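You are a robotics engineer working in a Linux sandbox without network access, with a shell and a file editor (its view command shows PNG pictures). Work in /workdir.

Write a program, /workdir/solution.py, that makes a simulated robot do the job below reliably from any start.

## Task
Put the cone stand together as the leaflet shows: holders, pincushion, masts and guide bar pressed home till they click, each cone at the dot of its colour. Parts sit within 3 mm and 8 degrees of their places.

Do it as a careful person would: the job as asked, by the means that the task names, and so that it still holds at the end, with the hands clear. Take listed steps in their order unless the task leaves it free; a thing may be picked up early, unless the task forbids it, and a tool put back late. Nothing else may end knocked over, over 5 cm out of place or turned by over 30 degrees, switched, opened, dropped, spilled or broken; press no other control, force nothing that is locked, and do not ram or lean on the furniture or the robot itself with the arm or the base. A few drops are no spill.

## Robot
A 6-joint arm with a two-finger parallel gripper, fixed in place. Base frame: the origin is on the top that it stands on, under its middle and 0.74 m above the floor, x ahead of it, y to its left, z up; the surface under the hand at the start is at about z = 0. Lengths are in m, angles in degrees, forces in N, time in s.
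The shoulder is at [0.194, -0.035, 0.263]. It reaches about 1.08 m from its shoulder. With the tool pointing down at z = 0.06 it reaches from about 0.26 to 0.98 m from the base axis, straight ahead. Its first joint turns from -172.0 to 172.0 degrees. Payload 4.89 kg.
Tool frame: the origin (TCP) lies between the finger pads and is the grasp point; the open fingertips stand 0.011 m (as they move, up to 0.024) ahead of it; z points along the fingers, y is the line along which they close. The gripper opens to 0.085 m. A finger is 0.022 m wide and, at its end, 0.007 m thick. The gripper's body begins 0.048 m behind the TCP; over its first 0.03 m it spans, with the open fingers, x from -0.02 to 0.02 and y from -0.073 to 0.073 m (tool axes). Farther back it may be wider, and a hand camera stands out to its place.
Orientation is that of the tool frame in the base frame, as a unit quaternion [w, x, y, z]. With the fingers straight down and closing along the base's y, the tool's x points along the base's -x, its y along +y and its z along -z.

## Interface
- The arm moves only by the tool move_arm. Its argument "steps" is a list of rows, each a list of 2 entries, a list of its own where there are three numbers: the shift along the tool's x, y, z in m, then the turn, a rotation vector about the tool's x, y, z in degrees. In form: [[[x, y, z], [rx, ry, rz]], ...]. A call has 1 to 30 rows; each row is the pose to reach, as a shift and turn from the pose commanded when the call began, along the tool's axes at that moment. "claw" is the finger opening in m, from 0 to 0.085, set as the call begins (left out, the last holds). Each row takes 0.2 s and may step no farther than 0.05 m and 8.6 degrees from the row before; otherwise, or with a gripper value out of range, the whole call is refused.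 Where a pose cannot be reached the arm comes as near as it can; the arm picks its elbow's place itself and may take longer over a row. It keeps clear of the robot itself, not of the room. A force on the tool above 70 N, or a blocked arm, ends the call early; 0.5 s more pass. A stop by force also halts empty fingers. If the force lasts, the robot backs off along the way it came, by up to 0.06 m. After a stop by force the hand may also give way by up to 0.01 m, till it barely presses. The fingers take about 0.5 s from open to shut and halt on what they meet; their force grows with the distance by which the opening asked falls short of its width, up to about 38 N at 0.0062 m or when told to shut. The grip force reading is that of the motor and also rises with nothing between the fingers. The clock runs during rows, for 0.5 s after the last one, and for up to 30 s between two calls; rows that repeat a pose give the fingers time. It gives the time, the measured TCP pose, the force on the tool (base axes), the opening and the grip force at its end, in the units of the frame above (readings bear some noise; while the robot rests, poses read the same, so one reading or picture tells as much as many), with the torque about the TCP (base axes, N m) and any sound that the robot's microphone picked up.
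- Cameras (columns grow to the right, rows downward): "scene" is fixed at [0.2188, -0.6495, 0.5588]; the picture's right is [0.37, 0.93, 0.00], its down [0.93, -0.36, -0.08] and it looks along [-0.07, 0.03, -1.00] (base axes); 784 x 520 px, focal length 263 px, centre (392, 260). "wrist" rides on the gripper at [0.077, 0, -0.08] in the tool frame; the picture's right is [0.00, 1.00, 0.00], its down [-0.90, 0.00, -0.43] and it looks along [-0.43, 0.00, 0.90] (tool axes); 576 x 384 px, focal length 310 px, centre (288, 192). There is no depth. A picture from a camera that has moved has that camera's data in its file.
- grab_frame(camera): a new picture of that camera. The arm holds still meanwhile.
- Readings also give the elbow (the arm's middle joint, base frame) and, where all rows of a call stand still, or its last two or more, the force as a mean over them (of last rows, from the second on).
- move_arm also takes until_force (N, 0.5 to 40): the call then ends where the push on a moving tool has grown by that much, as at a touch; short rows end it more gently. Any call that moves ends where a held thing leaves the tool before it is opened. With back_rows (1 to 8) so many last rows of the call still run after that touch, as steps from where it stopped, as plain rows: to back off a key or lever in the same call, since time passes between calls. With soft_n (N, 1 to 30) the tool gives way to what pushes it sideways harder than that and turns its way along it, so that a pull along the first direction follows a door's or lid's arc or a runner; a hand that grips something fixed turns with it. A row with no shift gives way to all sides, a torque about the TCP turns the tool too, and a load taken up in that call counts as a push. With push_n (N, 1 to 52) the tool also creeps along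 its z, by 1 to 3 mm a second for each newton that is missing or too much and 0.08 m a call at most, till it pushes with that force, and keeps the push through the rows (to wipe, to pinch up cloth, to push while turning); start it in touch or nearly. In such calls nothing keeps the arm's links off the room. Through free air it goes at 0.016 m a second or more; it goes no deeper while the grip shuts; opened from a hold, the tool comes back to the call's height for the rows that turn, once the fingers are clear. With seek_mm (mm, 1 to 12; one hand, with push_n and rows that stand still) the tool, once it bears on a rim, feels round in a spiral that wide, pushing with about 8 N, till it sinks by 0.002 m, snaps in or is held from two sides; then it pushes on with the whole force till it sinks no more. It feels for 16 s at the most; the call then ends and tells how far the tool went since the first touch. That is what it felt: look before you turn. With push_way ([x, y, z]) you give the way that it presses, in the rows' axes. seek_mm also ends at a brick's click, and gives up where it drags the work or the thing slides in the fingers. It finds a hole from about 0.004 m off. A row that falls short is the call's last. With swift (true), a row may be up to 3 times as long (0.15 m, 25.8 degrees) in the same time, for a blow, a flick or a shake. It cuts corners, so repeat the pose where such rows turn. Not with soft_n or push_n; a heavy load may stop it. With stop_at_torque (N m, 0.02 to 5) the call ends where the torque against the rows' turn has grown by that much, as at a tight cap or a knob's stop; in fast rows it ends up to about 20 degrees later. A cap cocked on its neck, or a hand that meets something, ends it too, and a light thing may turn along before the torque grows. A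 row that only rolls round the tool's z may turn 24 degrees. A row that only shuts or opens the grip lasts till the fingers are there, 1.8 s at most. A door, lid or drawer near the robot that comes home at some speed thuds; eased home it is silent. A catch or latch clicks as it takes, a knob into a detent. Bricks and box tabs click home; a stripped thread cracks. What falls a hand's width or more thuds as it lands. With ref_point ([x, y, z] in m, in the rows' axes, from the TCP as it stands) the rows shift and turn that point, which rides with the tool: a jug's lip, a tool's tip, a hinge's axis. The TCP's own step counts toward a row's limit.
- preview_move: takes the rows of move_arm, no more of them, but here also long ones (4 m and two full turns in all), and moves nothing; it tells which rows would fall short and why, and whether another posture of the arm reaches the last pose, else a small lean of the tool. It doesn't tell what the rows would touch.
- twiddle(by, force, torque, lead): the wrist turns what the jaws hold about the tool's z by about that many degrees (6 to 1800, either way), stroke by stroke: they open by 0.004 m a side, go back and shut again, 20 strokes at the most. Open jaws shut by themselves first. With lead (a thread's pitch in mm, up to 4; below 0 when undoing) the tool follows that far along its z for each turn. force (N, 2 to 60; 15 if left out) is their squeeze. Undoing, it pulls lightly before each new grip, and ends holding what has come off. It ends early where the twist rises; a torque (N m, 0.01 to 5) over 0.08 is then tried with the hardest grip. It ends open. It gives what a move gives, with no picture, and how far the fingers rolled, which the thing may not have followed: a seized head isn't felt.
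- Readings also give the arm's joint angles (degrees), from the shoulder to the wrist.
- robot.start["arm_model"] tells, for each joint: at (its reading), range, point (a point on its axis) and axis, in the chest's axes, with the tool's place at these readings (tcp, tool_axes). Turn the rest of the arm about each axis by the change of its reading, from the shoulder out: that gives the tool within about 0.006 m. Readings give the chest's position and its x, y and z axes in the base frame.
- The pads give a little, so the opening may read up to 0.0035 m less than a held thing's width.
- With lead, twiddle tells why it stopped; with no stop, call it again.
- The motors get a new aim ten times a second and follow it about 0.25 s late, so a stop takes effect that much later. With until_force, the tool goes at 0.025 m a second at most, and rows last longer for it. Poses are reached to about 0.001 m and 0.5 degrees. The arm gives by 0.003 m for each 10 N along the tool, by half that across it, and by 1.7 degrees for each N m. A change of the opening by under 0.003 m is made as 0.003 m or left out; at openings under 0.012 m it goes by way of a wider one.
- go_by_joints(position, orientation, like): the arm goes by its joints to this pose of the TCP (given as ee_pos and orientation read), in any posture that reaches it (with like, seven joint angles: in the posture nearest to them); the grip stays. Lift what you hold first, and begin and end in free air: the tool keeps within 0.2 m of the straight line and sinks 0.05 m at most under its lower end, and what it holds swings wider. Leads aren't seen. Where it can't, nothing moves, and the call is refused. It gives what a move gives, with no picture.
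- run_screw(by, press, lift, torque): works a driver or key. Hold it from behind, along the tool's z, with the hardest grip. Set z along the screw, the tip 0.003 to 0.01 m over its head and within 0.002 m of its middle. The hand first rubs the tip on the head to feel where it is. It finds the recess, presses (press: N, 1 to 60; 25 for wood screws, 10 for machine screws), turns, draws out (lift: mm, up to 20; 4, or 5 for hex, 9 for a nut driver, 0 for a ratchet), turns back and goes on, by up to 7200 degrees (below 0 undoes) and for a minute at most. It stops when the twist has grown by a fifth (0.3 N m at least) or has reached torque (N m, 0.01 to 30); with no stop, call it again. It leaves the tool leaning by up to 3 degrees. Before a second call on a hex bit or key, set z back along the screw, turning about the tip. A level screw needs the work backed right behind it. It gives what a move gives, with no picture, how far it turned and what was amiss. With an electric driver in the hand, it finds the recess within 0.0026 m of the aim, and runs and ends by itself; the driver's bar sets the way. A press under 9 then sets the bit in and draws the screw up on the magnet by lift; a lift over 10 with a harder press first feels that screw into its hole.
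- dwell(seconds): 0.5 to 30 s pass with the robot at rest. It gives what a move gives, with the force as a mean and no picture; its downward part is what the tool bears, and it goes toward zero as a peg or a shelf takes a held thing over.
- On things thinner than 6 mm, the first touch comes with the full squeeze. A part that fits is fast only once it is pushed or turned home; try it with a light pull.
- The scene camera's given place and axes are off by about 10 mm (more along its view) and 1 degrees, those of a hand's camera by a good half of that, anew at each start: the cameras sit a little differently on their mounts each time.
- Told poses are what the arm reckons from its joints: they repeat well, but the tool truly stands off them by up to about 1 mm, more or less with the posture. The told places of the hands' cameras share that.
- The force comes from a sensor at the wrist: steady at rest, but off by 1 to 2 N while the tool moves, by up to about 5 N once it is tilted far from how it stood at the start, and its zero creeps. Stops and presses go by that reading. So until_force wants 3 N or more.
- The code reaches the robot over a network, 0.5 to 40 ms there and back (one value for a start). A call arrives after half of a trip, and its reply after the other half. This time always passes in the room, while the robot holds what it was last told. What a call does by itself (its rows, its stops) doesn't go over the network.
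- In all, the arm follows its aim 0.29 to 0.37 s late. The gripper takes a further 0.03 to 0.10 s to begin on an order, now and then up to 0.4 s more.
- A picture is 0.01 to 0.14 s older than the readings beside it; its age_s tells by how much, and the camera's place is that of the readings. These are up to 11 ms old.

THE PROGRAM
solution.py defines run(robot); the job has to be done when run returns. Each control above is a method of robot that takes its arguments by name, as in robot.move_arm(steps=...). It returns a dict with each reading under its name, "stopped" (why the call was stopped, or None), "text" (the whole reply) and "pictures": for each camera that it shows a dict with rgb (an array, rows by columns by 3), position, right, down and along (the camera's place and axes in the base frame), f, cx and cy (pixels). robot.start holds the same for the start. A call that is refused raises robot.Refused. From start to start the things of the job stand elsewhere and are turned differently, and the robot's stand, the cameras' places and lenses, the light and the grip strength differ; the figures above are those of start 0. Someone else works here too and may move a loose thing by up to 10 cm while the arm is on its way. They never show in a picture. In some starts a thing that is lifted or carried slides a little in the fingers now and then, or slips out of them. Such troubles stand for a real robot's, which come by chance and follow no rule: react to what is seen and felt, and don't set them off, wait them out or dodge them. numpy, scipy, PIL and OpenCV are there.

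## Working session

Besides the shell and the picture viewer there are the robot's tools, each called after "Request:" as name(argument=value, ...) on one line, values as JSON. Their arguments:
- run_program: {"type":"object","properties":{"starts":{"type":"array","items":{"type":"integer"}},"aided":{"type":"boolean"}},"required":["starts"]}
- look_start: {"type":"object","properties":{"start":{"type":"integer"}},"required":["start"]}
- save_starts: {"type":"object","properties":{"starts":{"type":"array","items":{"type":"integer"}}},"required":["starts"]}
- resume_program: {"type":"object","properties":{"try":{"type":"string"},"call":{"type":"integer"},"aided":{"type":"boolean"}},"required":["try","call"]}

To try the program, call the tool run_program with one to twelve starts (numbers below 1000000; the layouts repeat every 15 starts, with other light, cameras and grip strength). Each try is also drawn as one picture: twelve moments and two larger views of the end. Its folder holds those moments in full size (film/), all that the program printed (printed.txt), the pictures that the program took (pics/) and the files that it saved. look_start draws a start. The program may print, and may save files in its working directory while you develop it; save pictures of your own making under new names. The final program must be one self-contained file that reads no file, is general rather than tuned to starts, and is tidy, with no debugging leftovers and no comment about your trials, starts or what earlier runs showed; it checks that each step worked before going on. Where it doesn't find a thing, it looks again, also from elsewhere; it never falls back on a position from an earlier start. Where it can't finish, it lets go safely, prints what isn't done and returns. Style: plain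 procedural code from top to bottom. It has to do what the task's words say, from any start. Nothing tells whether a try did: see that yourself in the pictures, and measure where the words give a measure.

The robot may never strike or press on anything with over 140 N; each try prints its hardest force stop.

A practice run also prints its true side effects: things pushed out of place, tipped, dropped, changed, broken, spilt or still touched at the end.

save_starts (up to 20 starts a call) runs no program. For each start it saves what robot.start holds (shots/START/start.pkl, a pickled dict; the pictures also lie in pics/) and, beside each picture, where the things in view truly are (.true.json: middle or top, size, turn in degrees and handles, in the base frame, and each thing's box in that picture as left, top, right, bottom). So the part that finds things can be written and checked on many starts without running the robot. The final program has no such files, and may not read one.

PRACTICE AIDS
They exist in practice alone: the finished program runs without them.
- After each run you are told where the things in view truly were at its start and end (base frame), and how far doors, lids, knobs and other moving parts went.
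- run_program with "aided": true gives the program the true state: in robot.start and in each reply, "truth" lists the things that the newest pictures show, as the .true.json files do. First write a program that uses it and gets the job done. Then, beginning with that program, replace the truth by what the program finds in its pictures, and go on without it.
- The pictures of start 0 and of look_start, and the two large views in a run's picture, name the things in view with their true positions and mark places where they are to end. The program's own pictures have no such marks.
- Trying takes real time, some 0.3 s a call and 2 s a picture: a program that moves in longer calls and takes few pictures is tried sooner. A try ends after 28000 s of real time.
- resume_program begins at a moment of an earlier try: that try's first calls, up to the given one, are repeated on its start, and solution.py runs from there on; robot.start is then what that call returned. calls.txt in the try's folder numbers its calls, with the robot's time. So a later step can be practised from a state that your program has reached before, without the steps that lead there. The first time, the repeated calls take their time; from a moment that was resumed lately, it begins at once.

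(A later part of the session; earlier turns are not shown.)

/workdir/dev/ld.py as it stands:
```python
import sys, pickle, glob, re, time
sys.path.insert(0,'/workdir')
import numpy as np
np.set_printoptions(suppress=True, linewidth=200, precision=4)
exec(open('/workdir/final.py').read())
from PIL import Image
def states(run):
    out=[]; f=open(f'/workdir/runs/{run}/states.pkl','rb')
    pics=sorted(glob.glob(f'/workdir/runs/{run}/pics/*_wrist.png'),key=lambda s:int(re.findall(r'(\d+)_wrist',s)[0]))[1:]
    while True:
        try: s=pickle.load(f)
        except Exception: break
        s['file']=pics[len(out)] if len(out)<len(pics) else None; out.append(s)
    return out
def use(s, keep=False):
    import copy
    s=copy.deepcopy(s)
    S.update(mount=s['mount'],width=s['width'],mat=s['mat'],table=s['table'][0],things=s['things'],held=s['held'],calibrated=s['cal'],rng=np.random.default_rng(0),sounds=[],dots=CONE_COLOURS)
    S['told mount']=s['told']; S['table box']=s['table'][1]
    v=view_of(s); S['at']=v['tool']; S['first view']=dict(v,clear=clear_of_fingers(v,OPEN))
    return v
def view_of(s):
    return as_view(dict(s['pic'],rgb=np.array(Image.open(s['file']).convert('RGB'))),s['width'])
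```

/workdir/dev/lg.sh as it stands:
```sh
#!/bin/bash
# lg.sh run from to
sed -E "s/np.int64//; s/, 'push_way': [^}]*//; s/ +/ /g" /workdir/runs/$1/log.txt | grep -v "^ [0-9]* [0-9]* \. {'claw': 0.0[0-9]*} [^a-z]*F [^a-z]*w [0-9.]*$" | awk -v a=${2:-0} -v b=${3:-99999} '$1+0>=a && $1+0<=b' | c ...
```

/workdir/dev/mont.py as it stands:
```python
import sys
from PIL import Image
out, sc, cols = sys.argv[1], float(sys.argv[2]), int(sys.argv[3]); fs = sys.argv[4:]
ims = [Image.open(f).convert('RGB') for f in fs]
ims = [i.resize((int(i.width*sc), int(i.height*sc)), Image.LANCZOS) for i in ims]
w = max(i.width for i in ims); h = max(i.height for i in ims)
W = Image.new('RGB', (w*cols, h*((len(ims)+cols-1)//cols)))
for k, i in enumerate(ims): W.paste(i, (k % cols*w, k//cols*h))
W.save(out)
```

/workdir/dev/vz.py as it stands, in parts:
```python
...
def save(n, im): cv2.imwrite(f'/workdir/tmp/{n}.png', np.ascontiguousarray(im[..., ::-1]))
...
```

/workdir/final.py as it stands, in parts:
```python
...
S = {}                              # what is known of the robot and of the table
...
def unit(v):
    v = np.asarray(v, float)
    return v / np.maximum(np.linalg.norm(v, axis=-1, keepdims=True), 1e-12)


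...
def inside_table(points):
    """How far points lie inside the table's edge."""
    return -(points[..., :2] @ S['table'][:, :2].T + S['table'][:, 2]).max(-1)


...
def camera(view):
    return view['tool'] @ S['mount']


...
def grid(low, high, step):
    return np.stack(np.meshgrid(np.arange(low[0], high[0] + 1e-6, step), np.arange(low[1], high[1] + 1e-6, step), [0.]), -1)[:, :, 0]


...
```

View /workdir/runs/013_start0/film.png

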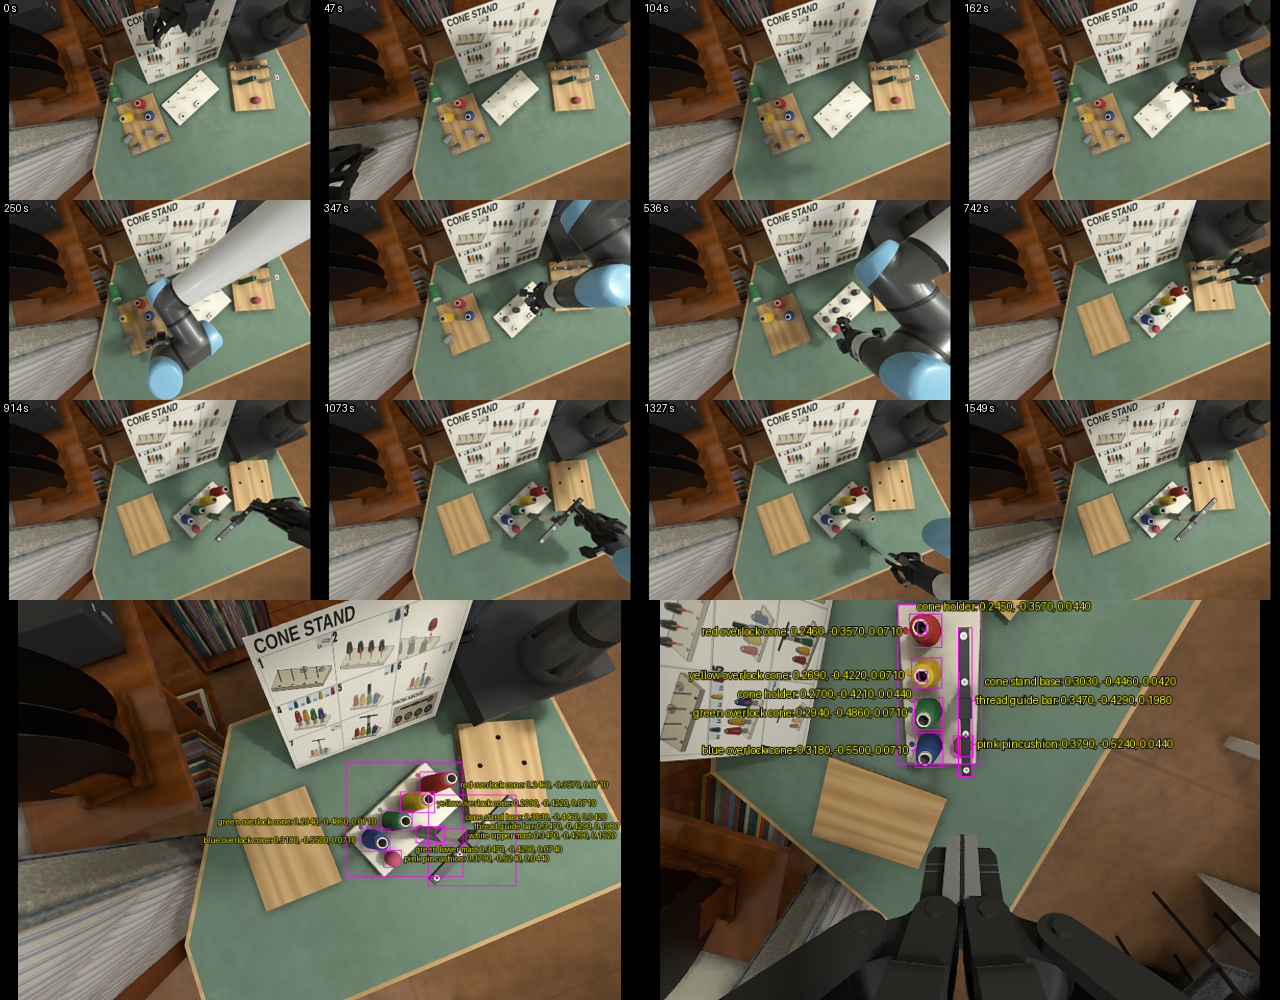

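```bash
cd /workdir/dev; ./lg.sh 013_start0 393 545 200; grep -n "^ 457" ../runs/013_start0/log.txt
```

```text
 393 845 put_in -> done
 393 845 advance ==== guide bar (failures 0)
 399 858 study -> guide bar at [ 0.194 -0.122 0.022] tilt 0 err [-0.3 0.3 -2.2] tilt 0.0/0 yaw -0.5
 399 858 take guide bar tool tilt 30 at [69. 1. 13.] open 0.024 gap 4.1 q [-46. 9. 155. 137. 104. 65.]
 403 870 . {'until_force': 6} [ 0.2248 -0.0587 0.051 ] F [-0.8 0.4 -0.4] w 0.0228
 404 872 . {'claw': 0} [ 0.2248 -0.0587 0.0511] F [-0.9 0.6 0.1] w 0.0153
 405 873 put_in guide bar
 407 879 check_grip shift [-0.4 0. -1.3] turn [ 0.3 -0.3 0.1] support 0.49 at [ 0.349 -0.429 0.237] tilt 0 err [-1. -0.2 -1.5] tilt 0.3/1 yaw -0.0
 407 879 base_stayed -> True at [ 0.303 -0.446 0.043] tilt 0 err [0.2 0.2 0.7] tilt 0.0/0 yaw -0.3 xy [ 303.1748 -445.7587]
 408 883 line_up -> home [ 0.3331 -0.3604 0.2249] tilt 30
 409 885 . {'until_force': 4} [ 0.333 -0.3603 0.2366] F [-1.3 2.3 -0.5] w 0.0153 stopped in row 7: touch
 410 885 check_grip shift [-0.1 -0. -0.2] turn [ 0.2 -0.2 -0. ] support 0.48 at [ 0.347 -0.429 0.208] tilt 1 err [-0.6 0.1 -0.7] tilt 0.6/1 yaw -0.5
 413 889 check_grip shift [ 0.1 -0. -0.1] turn [ 0.1 -0. 0. ] support 0.50 at [ 0.348 -0.429 0.237] tilt 0 err [-0.1 0.5 -1.1] tilt 0.3/1 yaw -0.5
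 413 889 base_stayed -> True at [ 0.303 -0.446 0.043] tilt 0 err [0.2 0.2 0.7] tilt 0.0/0 yaw -0.3 xy [ 303.2444 -445.7879]
 414 893 line_up -> home [ 0.3331 -0.3606 0.2249] tilt 29
 415 894 . {'until_force': 4} [ 0.3331 -0.3606 0.2372] F [-1.4 1.6 0.1] w 0.0147 stopped in row 6: touch
 416 894 check_grip shift [-0.3 -0. 0.1] turn [ 0.1 -0.2 -0. ] support 0.49 at [ 0.348 -0.429 0.208] tilt 0 err [-0.4 -0.3 -0.6] tilt 0.4/1 yaw 0.5
 419 899 check_grip shift [ 0.1 0. -0.1] turn [ 0.2 0. -0. ] support 0.48 at [ 0.348 -0.429 0.236] tilt 0 err [-1. 0.1 -0.5] tilt 0.1/2 yaw -0.3
 419 899 base_stayed -> True at [ 0.303 -0.446 0.043] tilt 0 err [0.2 0.2 0.7] tilt 0.0/0 yaw -0.3 xy [ 303.2461 -445.7833]
 420 902 line_up -> home [ 0.3331 -0.3605 0.2252] tilt 29
 421 904 . {'until_force': 4} [ 0.3334 -0.3605 0.2384] F [-0.7 1.3 -0.2] w 0.0153 stopped in row 7: touch
 422 904 check_grip shift [-0.1 -0.1 -0.4] turn [-0.3 -0.4 0.1] support 0.47 at [ 0.348 -0.429 0.21 ] tilt 1 err [-0.6 0.3 -1.3] tilt 0.6/3 yaw -0.1
 425 909 check_grip shift [-0.2 0. 0. ] turn [ 0. -0.3 -0. ] support 0.50 at [ 0.348 -0.429 0.236] tilt 0 err [-0.7 0.2 -1.2] tilt 0.2/2 yaw -0.0
 425 909 base_stayed -> True at [ 0.303 -0.446 0.043] tilt 0 err [0.2 0.2 0.7] tilt 0.0/0 yaw -0.3 xy [ 303.2352 -445.8253]
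 426 912 line_up -> home [ 0.3334 -0.3603 0.2255] tilt 29
 427 914 . {'until_force': 4} [ 0.3325 -0.3608 0.2375] F [-1.1 0.3 -1.1] w 0.0147 stopped in row 7: touch
 428 914 check_grip shift [-0.1 0. 0.1] turn [-0.1 -0.1 -0. ] support 0.45 at [ 0.347 -0.43 0.208] tilt 0 err [-1.3 -0.6 -1. ] tilt 0.0/2 yaw 0.7
 431 918 check_grip shift [-0.2 0. 0.2] turn [ 0.1 -0. -0. ] support 0.50 at [ 0.348 -0.43 0.236] tilt 0 err [-0.4 -0.7 -1.5] tilt 0.1/3 yaw 0.7
 431 918 base_stayed -> True at [ 0.303 -0.446 0.043] tilt 0 err [0.2 0.1 0.7] tilt 0.0/0 yaw -0.3 xy [ 303.1907 -445.8919]
 432 922 line_up -> home [ 0.3334 -0.3602 0.2259] tilt 29
 433 924 . {'until_force': 4} [ 0.3332 -0.3603 0.2388] F [-1. 1.5 -1.5] w 0.006 stopped in row 7: touch
 434 924 check_grip shift [0. 0. 0.] turn [-0. -0. -0.] support 0.03 at [ 0.348 -0.429 0.21 ] tilt 0 err [-7. -2.9 -2.4] tilt 0.3/61 yaw -1.3
 437 928 check_grip shift [0. 0. 0.] turn [-0. -0. -0.] support 0.02 at [ 0.348 -0.429 0.235] tilt 0 err [-7.4 -2.5 -2.5] tilt 0.3/61 yaw -1.3
 437 928 base_stayed -> True at [ 0.303 -0.446 0.043] tilt 0 err [0.2 0.2 0.7] tilt 0.0/0 yaw -0.3 xy [ 303.2423 -445.8281]
 438 931 line_up -> home [ 0.3335 -0.3601 0.2259] tilt 29
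 439 934 . {'until_force': 4} [ 0.3336 -0.3599 0.2301] F [-0.7 2.1 -0.8] w 0.006 stopped in row 11: touch
 440 934 check_grip shift [0. 0. 0.] turn [-0. -0. -0.] support 0.04 at [ 0.348 -0.429 0.2 ] tilt 0 err [-7. -2.8 -3.6] tilt 0.3/62 yaw -1.3
 442 939 press guide bar
 443 940 . {'claw': 0} [ 0.3664 -0.3494 0.2912] F [-0.8 1.6 -1.2] w 0.0
 445 944 . {'until_force': 4} [ 0.3481 -0.4285 0.2371] F [-0.4 0.9 -0.3] w 0.0
 446 946 . {'push_n': 10} [ 0.3482 -0.4288 0.2349] F [-1.8 3.7 12.5] w 0.0
 447 947 . {'push_n': 10} [ 0.3482 -0.4288 0.2349] F [-1.6 3.2 10.1] w 0.0
 448 948 . {'push_n': 17} [ 0.3483 -0.4288 0.2349] F [-2.2 4.7 17.3] w 0.0
 449 950 . {'push_n': 24} [ 0.3483 -0.4289 0.2349] F [-3. 6.8 24.5] w 0.0
 450 951 . {'push_n': 31} [ 0.3483 -0.429 0.2348] F [-3.6 8.5 31.8] w 0.0
 451 953 press guide bar
 453 956 . {'until_force': 4} [ 0.3485 -0.4283 0.237 ] F [ 0. 2.2 -0.9] w 0.0
 454 957 . {'push_n': 10} [ 0.3485 -0.4289 0.235 ] F [-2.5 4.9 14.3] w 0.0
 455 958 . {'push_n': 10} [ 0.3485 -0.4289 0.235 ] F [-2.1 4. 9.4] w 0.0
 456 960 . {'push_n': 17} [ 0.3485 -0.4289 0.235 ] F [-1.8 5.7 16.7] w 0.0
 457 961 . {'push_n': 24} [ 0.353 -0.4432 0.2518] F [-0.3 1.3 -2.1] w 0.0 stopped in row 2: the force on the tool passed its limit at 322 N (the readings are from after the stop)
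 458 962 . {'push_n': 31} [ 0.3527 -0.4426 0.2343] F [-0.6 1.3 -1.2] w 0.0
 460 964 in_place -> guide bar False support 0.01 at [ 0.348 -0.429 0.196] tilt 0 err [-119.9 217.2 187.2] tilt 0.0/90 yaw 9.7
 465 972 in_place -> guide bar False support 0.02 at [ 0.348 -0.429 0.196] tilt 0 err [-119.9 217.2 187.2] tilt 0.0/90 yaw 9.7
 465 972 TROUBLE in put_in the guide bar is not home
 465 972 free_hand 
 465 972 advance ==== guide bar (failures 1)
 469 979 survey (array([ 0.3481, -0.4288, 0.1962]), 0.16, 4)
 478 1002 base_stayed -> True at [ 0.303 -0.445 0.043] tilt 0 err [0.3 0.5 0.7] tilt 0.0/0 yaw -0.3 xy [ 303.2732 -445.4652]
 478 1002 survey (array([ 0.3481, -0.4288, 0.1962]), 0.3, 4)
 486 1022 base_stayed -> True at [ 0.304 -0.445 0.043] tilt 0 err [0.5 0.5 0.7] tilt 0.0/0 yaw -0.3 xy [ 303.5342 -445.4941]
 490 1033 study -> guide bar at [ 0.469 -0.646 0.007] tilt 85 err [ 1.1 0.2 -2. ] tilt 84.7/90 yaw 0.6
 490 1033 take guide bar tool tilt 5 at [69. 2. 15.] open 0.021 gap 7.7 q [-70. 62. 58. 120. 85. 9.]
 494 1046 . {'until_force': 6} [ 0.4914 -0.7123 0.0299] F [-0.2 1.3 -1.3] w 0.0213
 495 1047 . {'claw': 0} [ 0.4913 -0.7124 0.0301] F [-0.6 1.1 -0.7] w 0.006
 496 1048 put_in guide bar
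 500 1062 check_grip shift [ 0.7 0.1 -0.2] turn [-0.2 -0.6 -0.5] support 0.26 at [ 0.349 -0.429 0.236] tilt 0 err [-0.3 -0.4 -0.4] tilt 0.4/1 yaw -0.9
 500 1062 base_stayed -> True at [ 0.304 -0.445 0.043] tilt 0 err [0.5 0.5 0.7] tilt 0.0/0 yaw -0.3 xy [ 303.5342 -445.4941]
 501 1064 line_up -> home [ 0.3433 -0.3557 0.206 ] tilt 90
 502 1066 . {'until_force': 4} [ 0.3434 -0.3551 0.2201] F [-2.3 3.6 0. ] w 0.006 stopped in row 6: touch
 503 1066 check_grip shift [ 0.1 0.2 -0.1] turn [-0.2 0. -0.1] support 0.28 at [ 0.348 -0.428 0.211] tilt 0 err [-0.6 -0.2 -0.4] tilt 0.2/1 yaw -1.4
 506 1070 check_grip shift [-0.1 -0. 0.3] turn [-0.3 -0.3 -0.1] support 0.26 at [ 0.348 -0.429 0.235] tilt 0 err [-1.3 -1.2 -0.7] tilt 0.4/1 yaw -1.7
 506 1070 base_stayed -> True at [ 0.304 -0.445 0.043] tilt 0 err [0.5 0.5 0.7] tilt 0.0/0 yaw -0.3 xy [ 303.5342 -445.4941]
 507 1073 line_up -> home [ 0.343 -0.3556 0.2058] tilt 89
 508 1075 . {'until_force': 4} [ 0.3429 -0.3554 0.2195] F [-1.7 4.6 2.2] w 0.006 stopped in row 6: touch
 509 1075 check_grip shift [ 0.1 0.2 -0.5] turn [0.3 0.1 0.2] support 0.30 at [ 0.349 -0.429 0.21 ] tilt 1 err [ 0. -0.6 -0.6] tilt 0.6/2 yaw -1.1
 512 1079 check_grip shift [-0.1 -0.1 0.5] turn [-0.5 -0.3 0. ] support 0.27 at [ 0.348 -0.429 0.236] tilt 1 err [-0.8 -0.5 0.4] tilt 0.7/1 yaw -1.4
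 512 1079 base_stayed -> True at [ 0.304 -0.445 0.043] tilt 0 err [0.5 0.5 0.7] tilt 0.0/0 yaw -0.3 xy [ 303.5342 -445.4941]
 513 1082 line_up -> home [ 0.3427 -0.3557 0.2061] tilt 89
 514 1083 . {'until_force': 4} [ 0.343 -0.3554 0.2202] F [-2.6 4.1 2.2] w 0.006 stopped in row 6: touch
 515 1083 check_grip shift [0. 0. 0.] turn [-0. -0. 0.] support 0.20 at [ 0.348 -0.428 0.21 ] tilt 0 err [-1.5 -0.5 -0.9] tilt 0.4/2 yaw -1.4
 518 1087 check_grip shift [-0. 0. -0.1] turn [-0.2 -0.5 -0. ] support 0.27 at [ 0.349 -0.428 0.236] tilt 0 err [-0.4 -0.4 0.1] tilt 0.5/1 yaw -1.8
 518 1087 base_stayed -> True at [ 0.304 -0.445 0.043] tilt 0 err [0.5 0.5 0.7] tilt 0.0/0 yaw -0.3 xy [ 303.5342 -445.4941]
 519 1090 line_up -> home [ 0.342 -0.3558 0.2062] tilt 89
 520 1092 . {'until_force': 4} [ 0.3416 -0.3557 0.2202] F [-2.3 4.1 2. ] w 0.006 stopped in row 6: touch
 521 1092 check_grip shift [0. 0. 0.] turn [0. 0. 0.] support 0.22 at [ 0.348 -0.429 0.21 ] tilt 0 err [-0.9 -0.7 -0.5] tilt 0.3/2 yaw -2.2
 524 1096 check_grip shift [0.1 0. 0.1] turn [-0.1 -0.4 0. ] support 0.25 at [ 0.349 -0.429 0.236] tilt 0 err [-0.8 -0.1 0.1] tilt 0.4/1 yaw -2.6
 524 1096 base_stayed -> True at [ 0.304 -0.445 0.043] tilt 0 err [0.5 0.5 0.7] tilt 0.0/0 yaw -0.3 xy [ 303.5342 -445.4941]
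 525 1098 line_up -> home [ 0.3416 -0.3558 0.2062] tilt 89
 526 1100 . {'until_force': 4} [ 0.3417 -0.3556 0.2205] F [-2.5 4.2 0.4] w 0.006 stopped in row 5: touch
 527 1100 check_grip shift [0. 0. 0.] turn [-0. 0. -0.] support 0.23 at [ 0.349 -0.428 0.211] tilt 0 err [-1.3 -0.2 -0.5] tilt 0.4/2 yaw -2.1
 530 1104 check_grip shift [-0. 0.1 -0.3] turn [ 0.1 -0.1 0.1] support 0.28 at [ 0.348 -0.429 0.236] tilt 0 err [-0.7 -0.1 0.2] tilt 0.3/1 yaw -2.7
 530 1104 base_stayed -> True at [ 0.304 -0.445 0.043] tilt 0 err [0.5 0.5 0.7] tilt 0.0/0 yaw -0.3 xy [ 303.5342 -445.4941]
 531 1107 line_up -> home [ 0.3411 -0.356 0.2063] tilt 89
 532 1108 . {'until_force': 4} [ 0.3406 -0.3556 0.2206] F [-2.4 4.4 0.8] w 0.006 stopped in row 5: touch
 533 1108 check_grip shift [0. 0.1 0.1] turn [0.1 0.1 0. ] support 0.26 at [ 0.348 -0.428 0.211] tilt 0 err [-1.3 -0.4 -0.4] tilt 0.3/1 yaw -2.2
 534 1111 TROUBLE in put_in the guide bar does not go into its seat
 534 1111 free_hand 
 535 1112 put_down guide bar
 538 1120 check_grip shift [-0.2 -0.2 0.6] turn [-0.4 -0.5 -0.2] support 0.30 at [ 0.51 -0.409 0.048] tilt 90 err [-0.3 0.6 -2. ] tilt 89.5/91 yaw 0.9
 540 1125 . {'until_force': 4} [ 0.5661 -0.3665 0.0299] F [-1.1 1.3 -0.3] w 0.006 stopped in row 8: touch
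 542 1128 put_down -> at [ 0.51 -0.41 0.011] tilt 90
 542 1128 advance ==== guide bar (failures 2)
331: 457   961        . {'push_n': 24, 'push_way': [-0.002, 0.004, 1.0]} [ 0.353  -0.4432  0.2518] F [-0.3  1.3 -2.1] w 0.0 stopped in row 2: the force on the tool passed its limit at 322 N (the readings are from after the stop)
```

```bash
cd /workdir/dev; ./lg.sh 013_start0 765 800 200; echo; ./lg.sh 013_start2 320 412 200
```

```text
 765 1517 advance ==== guide bar (failures 6)
 771 1531 study -> guide bar at [ 0.347 -0.429 0.197] tilt 0 err [ 0.4 0.5 -1.7] tilt 0.0/0 yaw -0.2
 771 1531 press guide bar
 772 1534 . {'claw': 0} [ 0.3942 -0.3907 0.3307] F [-0.7 0.8 -1.5] w 0.0
 774 1540 . {'until_force': 4} [ 0.3482 -0.4293 0.2403] F [-0.6 0.1 -0.6] w 0.0 stopped in row 6: touch
 775 1541 . {'push_n': 10} [ 0.348 -0.4294 0.2401] F [-0.6 0.7 10.4] w 0.0
 776 1542 . {'push_n': 17} [ 0.3481 -0.4297 0.24 ] F [-0.8 1.6 17.2] w 0.0
 777 1544 . {'push_n': 24} [ 0.3481 -0.4294 0.2388] F [-1.2 3.2 22. ] w 0.0 heard: snap

 323 684 study -> upper mast at [ 0.242 -0.138 0.049] tilt 0 err [ 2.1 -0.2 0.9] tilt 0.0/0 yaw -0.3
 323 684 take upper mast tool tilt 20 at [-3. 0. 41.] open 0.031 gap 50.9 q [-54. 1. 153. 141. 105. -47.]
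 327 693 . {'until_force': 6} [ 0.2476 -0.1384 0.0843] F [-0.5 0.4 1. ] w 0.0313
 328 694 . {'claw': 0} [ 0.2476 -0.1383 0.0844] F [-0.2 1.2 1.4] w 0.0149
 329 696 put_in upper mast
 331 701 check_grip shift [-6.4 -0.1 14.6] turn [-0.6 1.9 -0.1] support 0.45 at [ 0.343 -0.444 0.176] tilt 2 err [ 3.3 -2.1 -13.5] tilt 2.0/0 yaw 0.1
 331 701 base_stayed -> True at [ 0.313 -0.48 0.044] tilt 0 err [0.7 0.3 1.7] tilt 0.0/0 yaw 0.2 xy [ 312.7082 -479.6969]
 332 703 line_up -> home [ 0.3454 -0.4438 0.2021] tilt 18
 333 704 . {'until_force': 4} [ 0.3454 -0.4436 0.202 ] F [-0.6 0.8 0.8] w 0.0149
 334 705 . {'push_n': 10} [ 0.3457 -0.444 0.2019] F [-1.2 2.5 11.3] w 0.0149
 335 707 . {'push_n': 17} [ 0.3456 -0.4439 0.2019] F [-0.6 1.7 16.1] w 0.0149
 336 708 . {'push_n': 24} [ 0.346 -0.4443 0.2018] F [-0.8 3.8 23.5] w 0.0149
 337 709 . {'claw': 0.0269} [ 0.3461 -0.4443 0.2015] F [0.1 0.5 0.4] w 0.0267 heard: thud
 338 711 press upper mast
 339 712 . {'claw': 0} [ 0.3625 -0.4565 0.2601] F [-0.5 1.5 0.7] w 0.0
 341 716 . {'until_force': 4} [ 0.3431 -0.4422 0.2159] F [-0.5 0.9 -0.1] w 0.0
 342 717 . {'push_n': 10} [ 0.3432 -0.4425 0.2053] F [0.6 1.2 0.4] w 0.0
 343 719 press upper mast
 345 722 . {'until_force': 4} [ 0.3435 -0.443 0.2155] F [-0.2 1.4 0.6] w 0.0
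 346 724 . {'push_n': 10} [ 0.3434 -0.4428 0.2047] F [-0.1 1. 0.9] w 0.0
 348 725 in_place -> upper mast False support 0.04 at [ 0.343 -0.443 0.151] tilt 0 err [-51.6 -55.8 140.2] tilt 0.0/90 yaw -53.8
 353 733 in_place -> upper mast False support 0.02 at [ 0.343 -0.443 0.151] tilt 0 err [-51.6 -55.8 140.2] tilt 0.0/90 yaw -53.8
 353 733 TROUBLE in put_in the upper mast is not home
 353 733 free_hand 
 353 733 advance ==== upper mast (failures 1)
 357 738 TROUBLE in study the upper mast has been moved
 357 738 free_hand 
 357 738 advance ==== upper mast (failures 2)
 362 750 study -> upper mast at [ 0.396 -0.387 0.01 ] tilt 90 err [ 1. -0.2 -0.5] tilt 89.9/90 yaw 87.5
 362 750 take upper mast tool tilt 20 at [-2. 0. 49.] open 0.031 gap 9.1 q [-53. 36. 111. 138. 108. 114.]
 366 760 . {'until_force': 6} [ 0.4246 -0.3813 0.0314] F [-0.3 1.1 1.7] w 0.0313
 367 761 . {'claw': 0} [ 0.4246 -0.3813 0.0313] F [-0.4 0.9 1.9] w 0.0152
 368 762 put_in upper mast
 372 777 check_grip shift [ 1.3 -0.1 1.6] turn [-0.6 3.5 -0.2] support 0.68 at [ 0.342 -0.442 0.192] tilt 3 err [ 0.7 -0.7 1. ] tilt 3.2/3 yaw -0.1
 372 777 base_stayed -> True at [ 0.312 -0.48 0.044] tilt 0 err [0.4 0.4 1.7] tilt 0.0/0 yaw 0.2 xy [ 312.4055 -479.5585]
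 373 778 line_up -> home [ 0.3593 -0.4555 0.1808] tilt 67
 374 779 . {'until_force': 4} [ 0.3594 -0.4555 0.1935] F [-2.3 0. -0.3] w 0.0149 stopped in row 4: touch
 375 798 . {'push_n': 8, 'seek_mm': 5} [ 0.3605 -0.4577 0.1807] F [ 3.4 -0.1 7.5] w 0.0149 the tool went since the first touch: [0.0007, -0.0019, -0.0028]
 376 799 . {'push_n': 10} [ 0.3605 -0.4579 0.1807] F [3.8 0.8 9.5] w 0.0149
 378 803 press upper mast
 379 804 . {'claw': 0} [ 0.4082 -0.499 0.2041] F [-2.7 -0.1 -0.8] w 0.0
 381 811 . {'until_force': 4} [ 0.3429 -0.4433 0.2186] F [-0.7 1.3 2.3] w 0.0 stopped in row 6: touch
 382 812 . {'push_n': 10} [ 0.3426 -0.4431 0.2184] F [-0.4 1.2 10.3] w 0.0
 383 813 . {'push_n': 17} [ 0.3432 -0.4431 0.2175] F [ 0.2 1.8 14.9] w 0.0 heard: snap
 384 815 put_in -> done
 384 815 advance ==== guide bar (failures 0)
 389 826 study -> guide bar at [ 0.16 -0.191 0.023] tilt 0 err [ 0.4 -0.2 -0.7] tilt 0.0/0 yaw 0.0
 389 826 take guide bar tool tilt 10 at [68. 0. 10.] open 0.030 gap 16.7 q [-98. 10. 153. 152. 91. -3.]
 393 840 . {'until_force': 6} [ 0.1541 -0.2639 0.0526] F [-0.2 1.3 0.2] w 0.0304
 394 841 . {'claw': 0} [ 0.1541 -0.2639 0.0526] F [0. 1.6 0. ] w 0.0139
 395 842 put_in guide bar
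 398 853 check_grip shift [ 0.3 -0.2 0.8] turn [-0.5 -0.2 0. ] support 0.60 at [ 0.343 -0.443 0.237] tilt 1 err [ 0.7 -0.6 -0.8] tilt 0.8/1 yaw 0.4
 398 853 base_stayed -> True at [ 0.313 -0.48 0.044] tilt 0 err [0.7 0.1 1.7] tilt 0.0/0 yaw 0.2 xy [ 312.7153 -479.8801]
 399 855 line_up -> home [ 0.3997 -0.4891 0.2268] tilt 10
 400 858 . {'until_force': 4} [ 0.3997 -0.4889 0.2281] F [0. 1.3 3.9] w 0.0139
 401 858 check_grip shift [ 0. -0. -0.] turn [0.3 0. 0.1] support 0.61 at [ 0.344 -0.443 0.199] tilt 0 err [ 0.7 -0.8 -0.2] tilt 0.1/1 yaw 0.3
 403 861 press guide bar
 404 862 . {'claw': 0} [ 0.4091 -0.4957 0.2955] F [-1.1 1. -0.4] w 0.0
 406 866 . {'until_force': 4} [ 0.3435 -0.4427 0.2408] F [0.5 1.7 0.7] w 0.0 stopped in row 6: touch
 407 867 . {'push_n': 10} [ 0.3437 -0.4433 0.2407] F [ 0. 3.2 10.1] w 0.0
 408 868 . {'push_n': 17} [ 0.3437 -0.4434 0.2406] F [-0.7 5.4 17. ] w 0.0
 409 870 . {'push_n': 24} [ 0.3438 -0.4435 0.2405] F [-1.4 7.5 24.1] w 0.0
 410 871 . {'push_n': 31} [ 0.3436 -0.4432 0.2393] F [-1.9 8.7 28.8] w 0.0 heard: snap
 411 872 put_in -> done
```

```bash
cd /workdir/dev; ./lg.sh 013_start1 0 300 170 | grep -v "push_n\|check_grip\|base_stayed\|line_up ->"
```

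```text
 0 0 survey ()
 34 75 measure_base -> at [0.469 0.228 0.043] tilt 0 err [-0.8 -0.2 1.3] tilt 0.0/0 yaw 0.2 marks 0.94 mount [-11.1986 6.0304 0.1675]
 34 75 learn_table -> ('red', 'yellow', 'green', 'blue')
 leaflet at [0.404 0.53 0.133] tilt 63
 base at [0.469 0.228 0.043] tilt 0
 board at [0.778 0.31 0.01 ] tilt 0
 board at [0.185 0.29 0.004] tilt 0
 red cone at [0.232 0.39 0.057] tilt 0
 yellow cone at [0.152 0.312 0.059] tilt 0
 green cone at [0.137 0.391 0.058] tilt 0
 blue cone at [0.265 0.304 0.057] tilt 0
 pincushion at [0.736 0.119 0.019] tilt 0
 lower mast at [0.717 0.32 0.054] tilt 0
 upper mast at [0.836 0.33 0.047] tilt 0
 holder at [0.057 0.203 0.018] tilt 111
 holder at [0.281 0.206 0.023] tilt 98
 holder at [0.174 0.233 0.023] tilt 99
 holder at [0.013 0.268 0.014] tilt 98
 guide bar at [0.77 0.399 0.021] tilt 0
 34 75 advance ==== holder (failures 0)
 40 111 study -> holder at [0.056 0.202 0.018] tilt 110 err [-0.7 0.1 -0.3] tilt 110.3/110
 40 111 take holder tool tilt 34 at [-2. 0. 22.] open 0.049 gap 8.8 q [ 88. 21. 154. 155. 118. 102.]
 42 116 . {} [0.0293 0.2355 0.1012] F [ 0.3 0.7 -1.1] w 0.0492 stopped in row 12: the arm was blocked (hand on something outside)
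 42 116 TROUBLE in take the arm was stopped: stopped in row 12: the arm was blocked (hand on something outside); the commanded pose is now the measured one
 42 116 free_hand 
 42 116 advance ==== holder (failures 0)
 47 128 study -> holder at [0.281 0.205 0.023] tilt 99 err [-0.1 0.3 -1.4] tilt 98.8/98
 47 128 take holder tool tilt 1 at [-5. 0. 23.] open 0.049 gap 17.5 q [ 16. 16. 156. 170. 90. 21.]
 51 137 . {'until_force': 6} [0.2813 0.2056 0.0402] F [0.7 0.4 0. ] w 0.0492
 52 139 . {'claw': 0} [0.2813 0.2056 0.0403] F [-0.2 -0.5 0. ] w 0.0324
 53 140 put_down holder
 58 152 . {'until_force': 4} [0.5201 0.0195 0.0313] F [1.1 0.8 0.1] w 0.0324 stopped in row 8: touch
 60 155 put_down -> at [0.52 0.02 0.014] tilt 98
 60 155 advance ==== holder (failures 0)
 65 164 study -> holder at [0.52 0.02 0.014] tilt 100 err [-0.4 0.3 -0.1] tilt 100.1/99
 65 164 take holder tool tilt 20 at [-5. 0. 21.] open 0.049 gap 14.1 q [ -3. 32. 129. 162. 110. 86.]
 69 178 . {'until_force': 6} [0.5195 0.0268 0.0299] F [ 0. 0.7 -0.1] w 0.0492
 70 179 . {'claw': 0} [0.5193 0.0269 0.0298] F [-0.8 0.4 -0.1] w 0.0324
 71 180 put_down holder
 75 191 . {'until_force': 4} [0.5347 0.0277 0.0329] F [0.2 0.2 2.9] w 0.0324 stopped in row 8: touch
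 77 194 put_down -> at [0.521 0.02 0.024] tilt 14
 77 194 advance ==== holder (failures 0)
 83 206 study -> holder at [0.526 0.023 0.021] tilt 0 err [-0.7 0.2 -1. ] tilt 0.0/0
 83 206 take holder tool tilt 0 at [ 0. 0. 12.] open 0.049 gap 26.5 q [-14. 28. 130. 158. 90. 149.]
 87 214 . {'until_force': 6} [0.5269 0.0229 0.0343] F [-0.1 -0.1 -0.8] w 0.0492
 88 216 . {'claw': 0} [0.5268 0.0229 0.0343] F [ 0.1 0.1 -0.3] w 0.0324
 89 217 put_in holder
 93 228 . {'until_force': 4} [0.4312 0.2142 0.0834] F [-0.7 -0.4 0.4] w 0.0324 stopped in row 11: touch
 101 238 put_in -> done
 101 238 advance ==== holder (failures 0)
 107 254 study -> holder at [0.174 0.232 0.024] tilt 100 err [-0.3 0.1 -0.5] tilt 99.6/99
 107 254 take holder tool tilt 20 at [-5. 0. 25.] open 0.049 gap 8.5 q [ 26. 12. 152. 144. 85. 14.]
 111 265 . {'until_force': 6} [0.1798 0.2333 0.0399] F [0.9 0.5 1.3] w 0.0488
 112 266 . {'claw': 0} [0.1798 0.2335 0.0398] F [1.2 0.4 1.7] w 0.0329
 113 267 put_down holder
 118 280 . {'until_force': 4} [0.5205 0.0127 0.0308] F [ 1.4 -0.3 0.3] w 0.0329 stopped in row 8: touch
 120 283 put_down -> at [0.521 0.02 0.014] tilt 98
 120 283 advance ==== holder (failures 0)
 126 293 study -> holder at [0.52 0.02 0.014] tilt 100 err [-0. 0.6 0. ] tilt 100.4/99
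 126 293 take holder tool tilt 20 at [-5. 0. 21.] open 0.049 gap 14.3 q [ -3. 32. 129. 161. 110. 87.]
 131 308 . {'until_force': 6} [0.5199 0.0256 0.0308] F [ 0.1 1.2 -0.4] w 0.0492
 132 310 . {'claw': 0} [0.5198 0.0257 0.0303] F [ 0.3 0.9 -0.3] w 0.0324
 133 311 put_down holder
 137 322 . {'until_force': 4} [0.5344 0.0283 0.0329] F [0.8 1.1 2.4] w 0.0324 stopped in row 9: touch
 139 325 put_down -> at [0.52 0.02 0.025] tilt 14
 139 325 advance ==== holder (failures 0)
 145 337 study -> holder at [0.526 0.024 0.021] tilt 0 err [-0.7 0.3 -1. ] tilt 0.0/0
 145 337 take holder tool tilt 0 at [ 0. 0. 12.] open 0.049 gap 26.6 q [-14. 28. 130. 158. 90. 144.]
 149 344 . {'until_force': 6} [0.5264 0.0244 0.0345] F [ 0.4 0.5 -0.7] w 0.0488
 150 346 . {'claw': 0} [0.5262 0.0243 0.0345] F [ 0.9 -0.5 -1.1] w 0.0324
 151 347 put_in holder
 155 358 . {'until_force': 4} [0.4734 0.2685 0.0846] F [ 0.4 0.4 -1.8] w 0.032 stopped in row 11: touch
 165 372 put_in -> done
 165 372 advance ==== holder (failures 0)
 172 396 study -> holder at [0.013 0.268 0.015] tilt 101 err [0.3 0.4 0.2] tilt 101.0/99
 172 396 take holder tool tilt 9 at [-5. 0. 24.] open 0.049 gap 20.5 q [ 75. 16. 154. 163. 95. -31.]
 176 407 . {'until_force': 6} [0.0127 0.2709 0.0323] F [ 0. 0.1 -0.2] w 0.0488
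 177 409 . {'claw': 0} [0.0127 0.2709 0.0325] F [ 0.6 -0.2 -1.5] w 0.0329
 178 410 put_down holder
 179 414 . {} [0.0129 0.27 0.1539] F [ 0. 1.3 -1.8] w 0.0329 out of reach, approached as far as the arm can: row 8 (row 8: the arm would meet the robot's body; short by 0
 179 414 TROUBLE in put_down the arm was stopped: out of reach
 179 414 free_hand 
 180 414 put_down holder
 185 428 . {'until_force': 4} [0.6038 0.0625 0.0326] F [ 0.6 -0.2 0.1] w 0.0329 stopped in row 8: touch
 187 431 put_down -> at [0.6 0.06 0.015] tilt 98
 187 431 advance ==== holder (failures 1)
 191 445 . {} [0.1111 0.2405 0.1749] F [ 1.3 0.1 -1.3] w 0.0851 out of reach, approached as far as the arm can: row 16 (row 16: the arm would meet the robot's body; short
 191 445 TROUBLE in study the arm was stopped: out of reach
 191 445 free_hand 
 191 445 advance ==== holder (failures 1)
 197 461 study -> holder at [0.6 0.061 0.014] tilt 100 err [-0.2 0.3 -0.8] tilt 100.3/99
 197 461 take holder tool tilt 20 at [-5. 0. 21.] open 0.049 gap 14.6 q [-15. 35. 130. 179. 75. -45.]
 202 477 . {'until_force': 6} [0.5942 0.0576 0.0311] F [ 0.3 0.7 -1. ] w 0.0492
 203 478 . {'claw': 0} [0.5942 0.0576 0.031 ] F [ 0.4 0.5 -0.8] w 0.0324
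 204 479 put_down holder
 208 489 . {'until_force': 4} [0.6002 0.0772 0.033 ] F [-0.2 2.5 -0.8] w 0.0324 stopped in row 9: touch
 210 492 put_down -> at [0.6 0.06 0.024] tilt 14
 210 492 advance ==== holder (failures 1)
 216 504 study -> holder at [0.601 0.067 0.021] tilt 0 err [ 0. 0.2 -1.3] tilt 0.0/0
 216 504 take holder tool tilt 0 at [ 0. 0. 12.] open 0.049 gap 26.0 q [ -7. 34. 117. 150. 90. 108.]
 220 512 . {'until_force': 6} [0.6012 0.0669 0.0336] F [ 1.3 0.7 -0.3] w 0.0488
 221 513 . {'claw': 0} [0.6012 0.0669 0.0337] F [ 0.9 0.5 -0.1] w 0.032
 222 514 put_in holder
 226 526 . {'until_force': 4} [0.5154 0.3231 0.0835] F [0.6 0.1 0.2] w 0.032 stopped in row 11: touch
 235 537 put_in -> done
 235 537 advance ==== holder (failures 2)
 241 553 study -> holder at [0.056 0.203 0.017] tilt 109 err [-0.6 -0.9 -1. ] tilt 109.0/110
 241 553 take holder tool tilt 33 at [-2. 0. 22.] open 0.049 gap 7.7 q [ 87. 20. 154. 155. 117. 101.]
 243 560 . {} [0.0311 0.2206 0.0975] F [-0.4 2.1 -2.2] w 0.0492 stopped in row 19: the arm was blocked (hand on something outside)
 243 560 TROUBLE in take the arm was stopped: stopped in row 19: the arm was blocked (hand on something outside); the commanded pose is now the measured one
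 243 560 free_hand 
 243 560 advance ==== holder (failures 3)
 249 573 study -> holder at [0.056 0.204 0.017] tilt 110 err [-0.6 -0.3 -0.6] tilt 109.6/110
 249 573 take holder tool tilt 33 at [-2. 0. 22.] open 0.049 gap 8.3 q [ 88. 21. 154. 156. 118. 100.]
 251 579 . {} [0.0233 0.2301 0.0976] F [ 0.8 0.5 -2.2] w 0.0492 stopped in row 19: the arm was blocked
 251 579 TROUBLE in take the arm was stopped: stopped in row 19: the arm was blocked; the commanded pose is now the measured one
 251 579 free_hand 
 251 579 advance ==== holder (failures 4)
 257 591 study -> holder at [0.057 0.204 0.018] tilt 111 err [-0.4 -0.2 -0.5] tilt 110.6/110
 257 591 take holder tool tilt 34 at [-2. 0. 22.] open 0.049 gap 8.3 q [ 88. 21. 154. 156. 118. 101.]
 259 599 . {} [0.0292 0.2195 0.098 ] F [ 0.3 1.5 -2.4] w 0.0492 stopped in row 20: the arm was blocked (hand on something outside)
 259 599 TROUBLE in take the arm was stopped: stopped in row 20: the arm was blocked (hand on something outside); the commanded pose is now the measured one
 259 599 free_hand 
 259 599 advance ==== holder (failures 5)
 265 611 study -> holder at [0.057 0.204 0.017] tilt 110 err [-0.4 -0.5 -1.1] tilt 110.3/110
 265 611 take holder tool tilt 34 at [-2. 0. 22.] open 0.049 gap 7.2 q [ 88. 21. 154. 156. 118. 101.]
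 267 617 . {} [0.0235 0.2288 0.0985] F [ 0.3 1. -2.2] w 0.0492 stopped in row 19: the arm was blocked
 267 617 TROUBLE in take the arm was stopped: stopped in row 19: the arm was blocked; the commanded pose is now the measured one
 267 617 free_hand 
 267 617 advance ==== holder (failures 6)
 273 630 study -> holder at [0.057 0.203 0.017] tilt 110 err [-0.3 -0.9 -1.3] tilt 110.4/110
 273 630 take holder tool tilt 34 at [-2. 0. 22.] open 0.049 gap 6.7 q [ 88. 21. 154. 156. 118. 101.]
 275 636 . {} [0.0224 0.2293 0.097 ] F [ 0.1 1.8 -2.4] w 0.0492 stopped in row 19: the arm was blocked
 275 636 TROUBLE in take the arm was stopped: stopped in row 19: the arm was blocked; the commanded pose is now the measured one
 275 636 free_hand 
 275 636 advance ==== holder (failures 7)
 281 649 study -> holder at [0.056 0.203 0.017] tilt 110 err [-0.7 -0.9 -0.9] tilt 109.7/110
 281 649 take holder tool tilt 33 at [-2. 0. 22.] open 0.049 gap 7.7 q [ 87. 21. 154. 155. 117. 101.]
 283 656 . {} [0.0205 0.2299 0.0956] F [ 0.3 1.6 -2.4] w 0.0492 stopped in row 21: the arm was blocked
 283 656 TROUBLE in take the arm was stopped: stopped in row 21: the arm was blocked; the commanded pose is now the measured one
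 283 656 free_hand 
 284 657 . {} [0.0207 0.2285 0.1342] F [-0.1 0.3 -2.6] w 0.0492 stopped in row 6: the arm was blocked
 284 657 survey ()
 285 661 . {} [0.0211 0.2283 0.1348] F [-0.6 0.6 -2.5] w 0.0492 stopped in row 3: the arm was blocked (hand on something outside)
 285 661 TROUBLE in survey the arm was stopped: stopped in row 3: the arm was blocked (hand on something outside); the commanded pose is now the measured one
 285 661 survey ()
 300 694 . {} [0.2418 0.1857 0.3597] F [-0.1 0.7 -1.3] w 0.0492 stopped in row 10: the arm was blocked
 300 694 TROUBLE in survey the arm was stopped: stopped in row 10: the arm was blocked; the commanded pose is now the measured one
```

View /workdir/runs/013_start1/film.png

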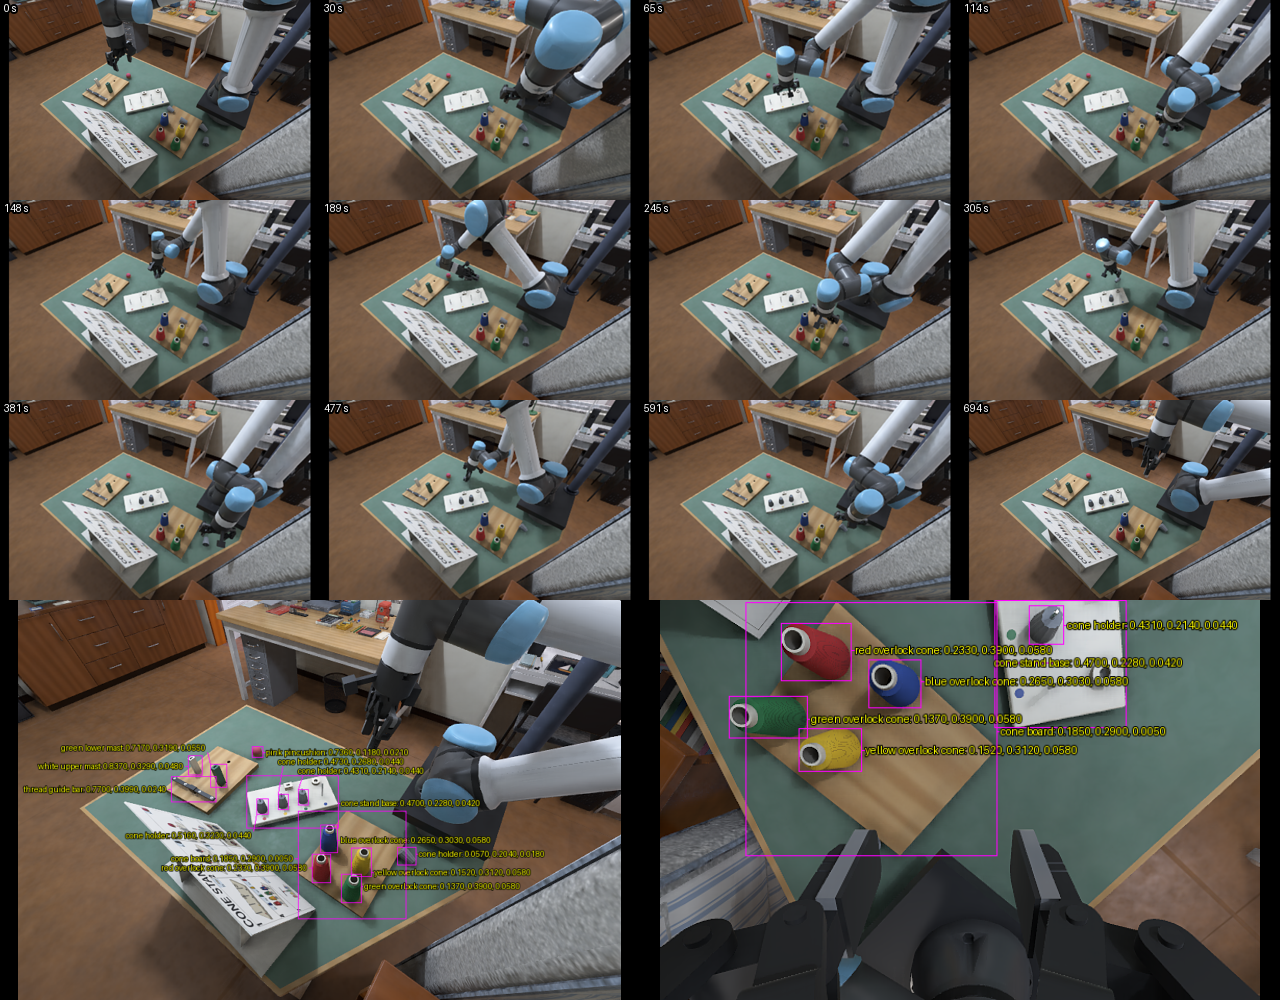

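```bash
cd /workdir/dev; cat > sfm.py <<'E'
exec(open('ld.py').read())
run=sys.argv[1]
st=states(run); use(st[-1])
sift=cv2.SIFT_create(1500, contrastThreshold=0.01); V=[]
for s in st[:int(sys.argv[2])]:
    v=view_of(s); g=cv2.cvtColor(v['rgb'].astype(np.uint8),cv2.COLOR_RGB2GRAY)
    k,d=sift.detectAndCompute(g,v['clear'].astype(np.uint8))
    if d is None: continue
    C=camera(v); uv=np.array([p.pt for p in k]); rays=unit(np.c_[(uv-v['centre'])/v['f'],np.ones(len(uv))])@C[:3,:3].T
    V.append((C[:3,3],rays,d,v['rgb'][uv[:,1].astype(int),uv[:,0].astype(int)]))
bf=cv2.BFMatcher(); P=[]
for i in range(len(V)):
    near=sorted(range(i+1,len(V)),key=lambda j:np.linalg.norm(V[i][0]-V[j][0]))
    for j in [j for j in near if np.linalg.norm(V[i][0]-V[j][0])>0.04][:14]:
        a,ra,da,ca=V[i]; b,rb,db,_=V[j]
        m=[x for x,y in bf.knnMatch(da,db,k=2) if x.distance<0.7*y.distance]
        if not m: continue
        u=ra[[x.queryIdx for x in m]]; w=rb[[x.trainIdx for x in m]]; n=np.cross(u,w); nn=(n*n).sum(1)
        t=(np.cross(b-a,w)*n).sum(1)/nn; r=(np.cross(b-a,u)*n).sum(1)/nn
        p=a+u*t[:,None]; q=b+w*r[:,None]; ok=(t>0.12)&(r>0.12)&(np.linalg.norm(p-q,axis=1)/t<0.003)&(nn>0.08**2)
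        P.append(np.c_[(p+q)[ok]/2,ca[[x.queryIdx for x in m]][ok]])
P=np.vstack(P); np.save(f'/workdir/tmp/cloud_{run}.npy',P); print(len(P))
img=np.full((900,900,3),255,np.uint8); f=lambda p:(int(450-p[1]*330),int(560-p[0]*330))
for p in P[np.argsort(P[:,2])]:
    if p[2]>-0.1: cv2.circle(img,f(p),1 if p[2]<0.03 else 2,(170,170,170) if p[2]<0.03 else (0,160,0) if p[2]<0.12 else (255,0,0) if p[2]<0.28 else (0,0,255),-1)
sp=grid([-1.3,-1.3],[1.3,1.3],0.005).reshape(-1,3); d=inside_table(sp)
for p in sp[np.abs(d)<0.003]: cv2.circle(img,f(p),0,(0,0,0),-1)
for x in np.arange(-1,1.31,.1):
    for y in np.arange(-1.3,1.31,.1): cv2.circle(img,f((x,y)),1,(0,200,255),-1)
cv2.circle(img,f((0,0)),6,(0,0,0),2); cv2.imwrite(f'/workdir/tmp/cloud_{run}.png',img)
print(S['table'].round(3))
E
(python3 sfm.py 013_start1 100 > ../tmp/o1.txt &  python3 sfm.py 013_start6 110 > ../tmp/o2.txt; wait); head -1 ../tmp/o1.txt ../tmp/o2.txt; python3 mont.py ../tmp/a.png 1 2 ../tmp/cloud_013_start1.png ../tmp/cloud_013_start6.png
```

```text
==> ../tmp/o1.txt <==
179

==> ../tmp/o2.txt <==
1333
```

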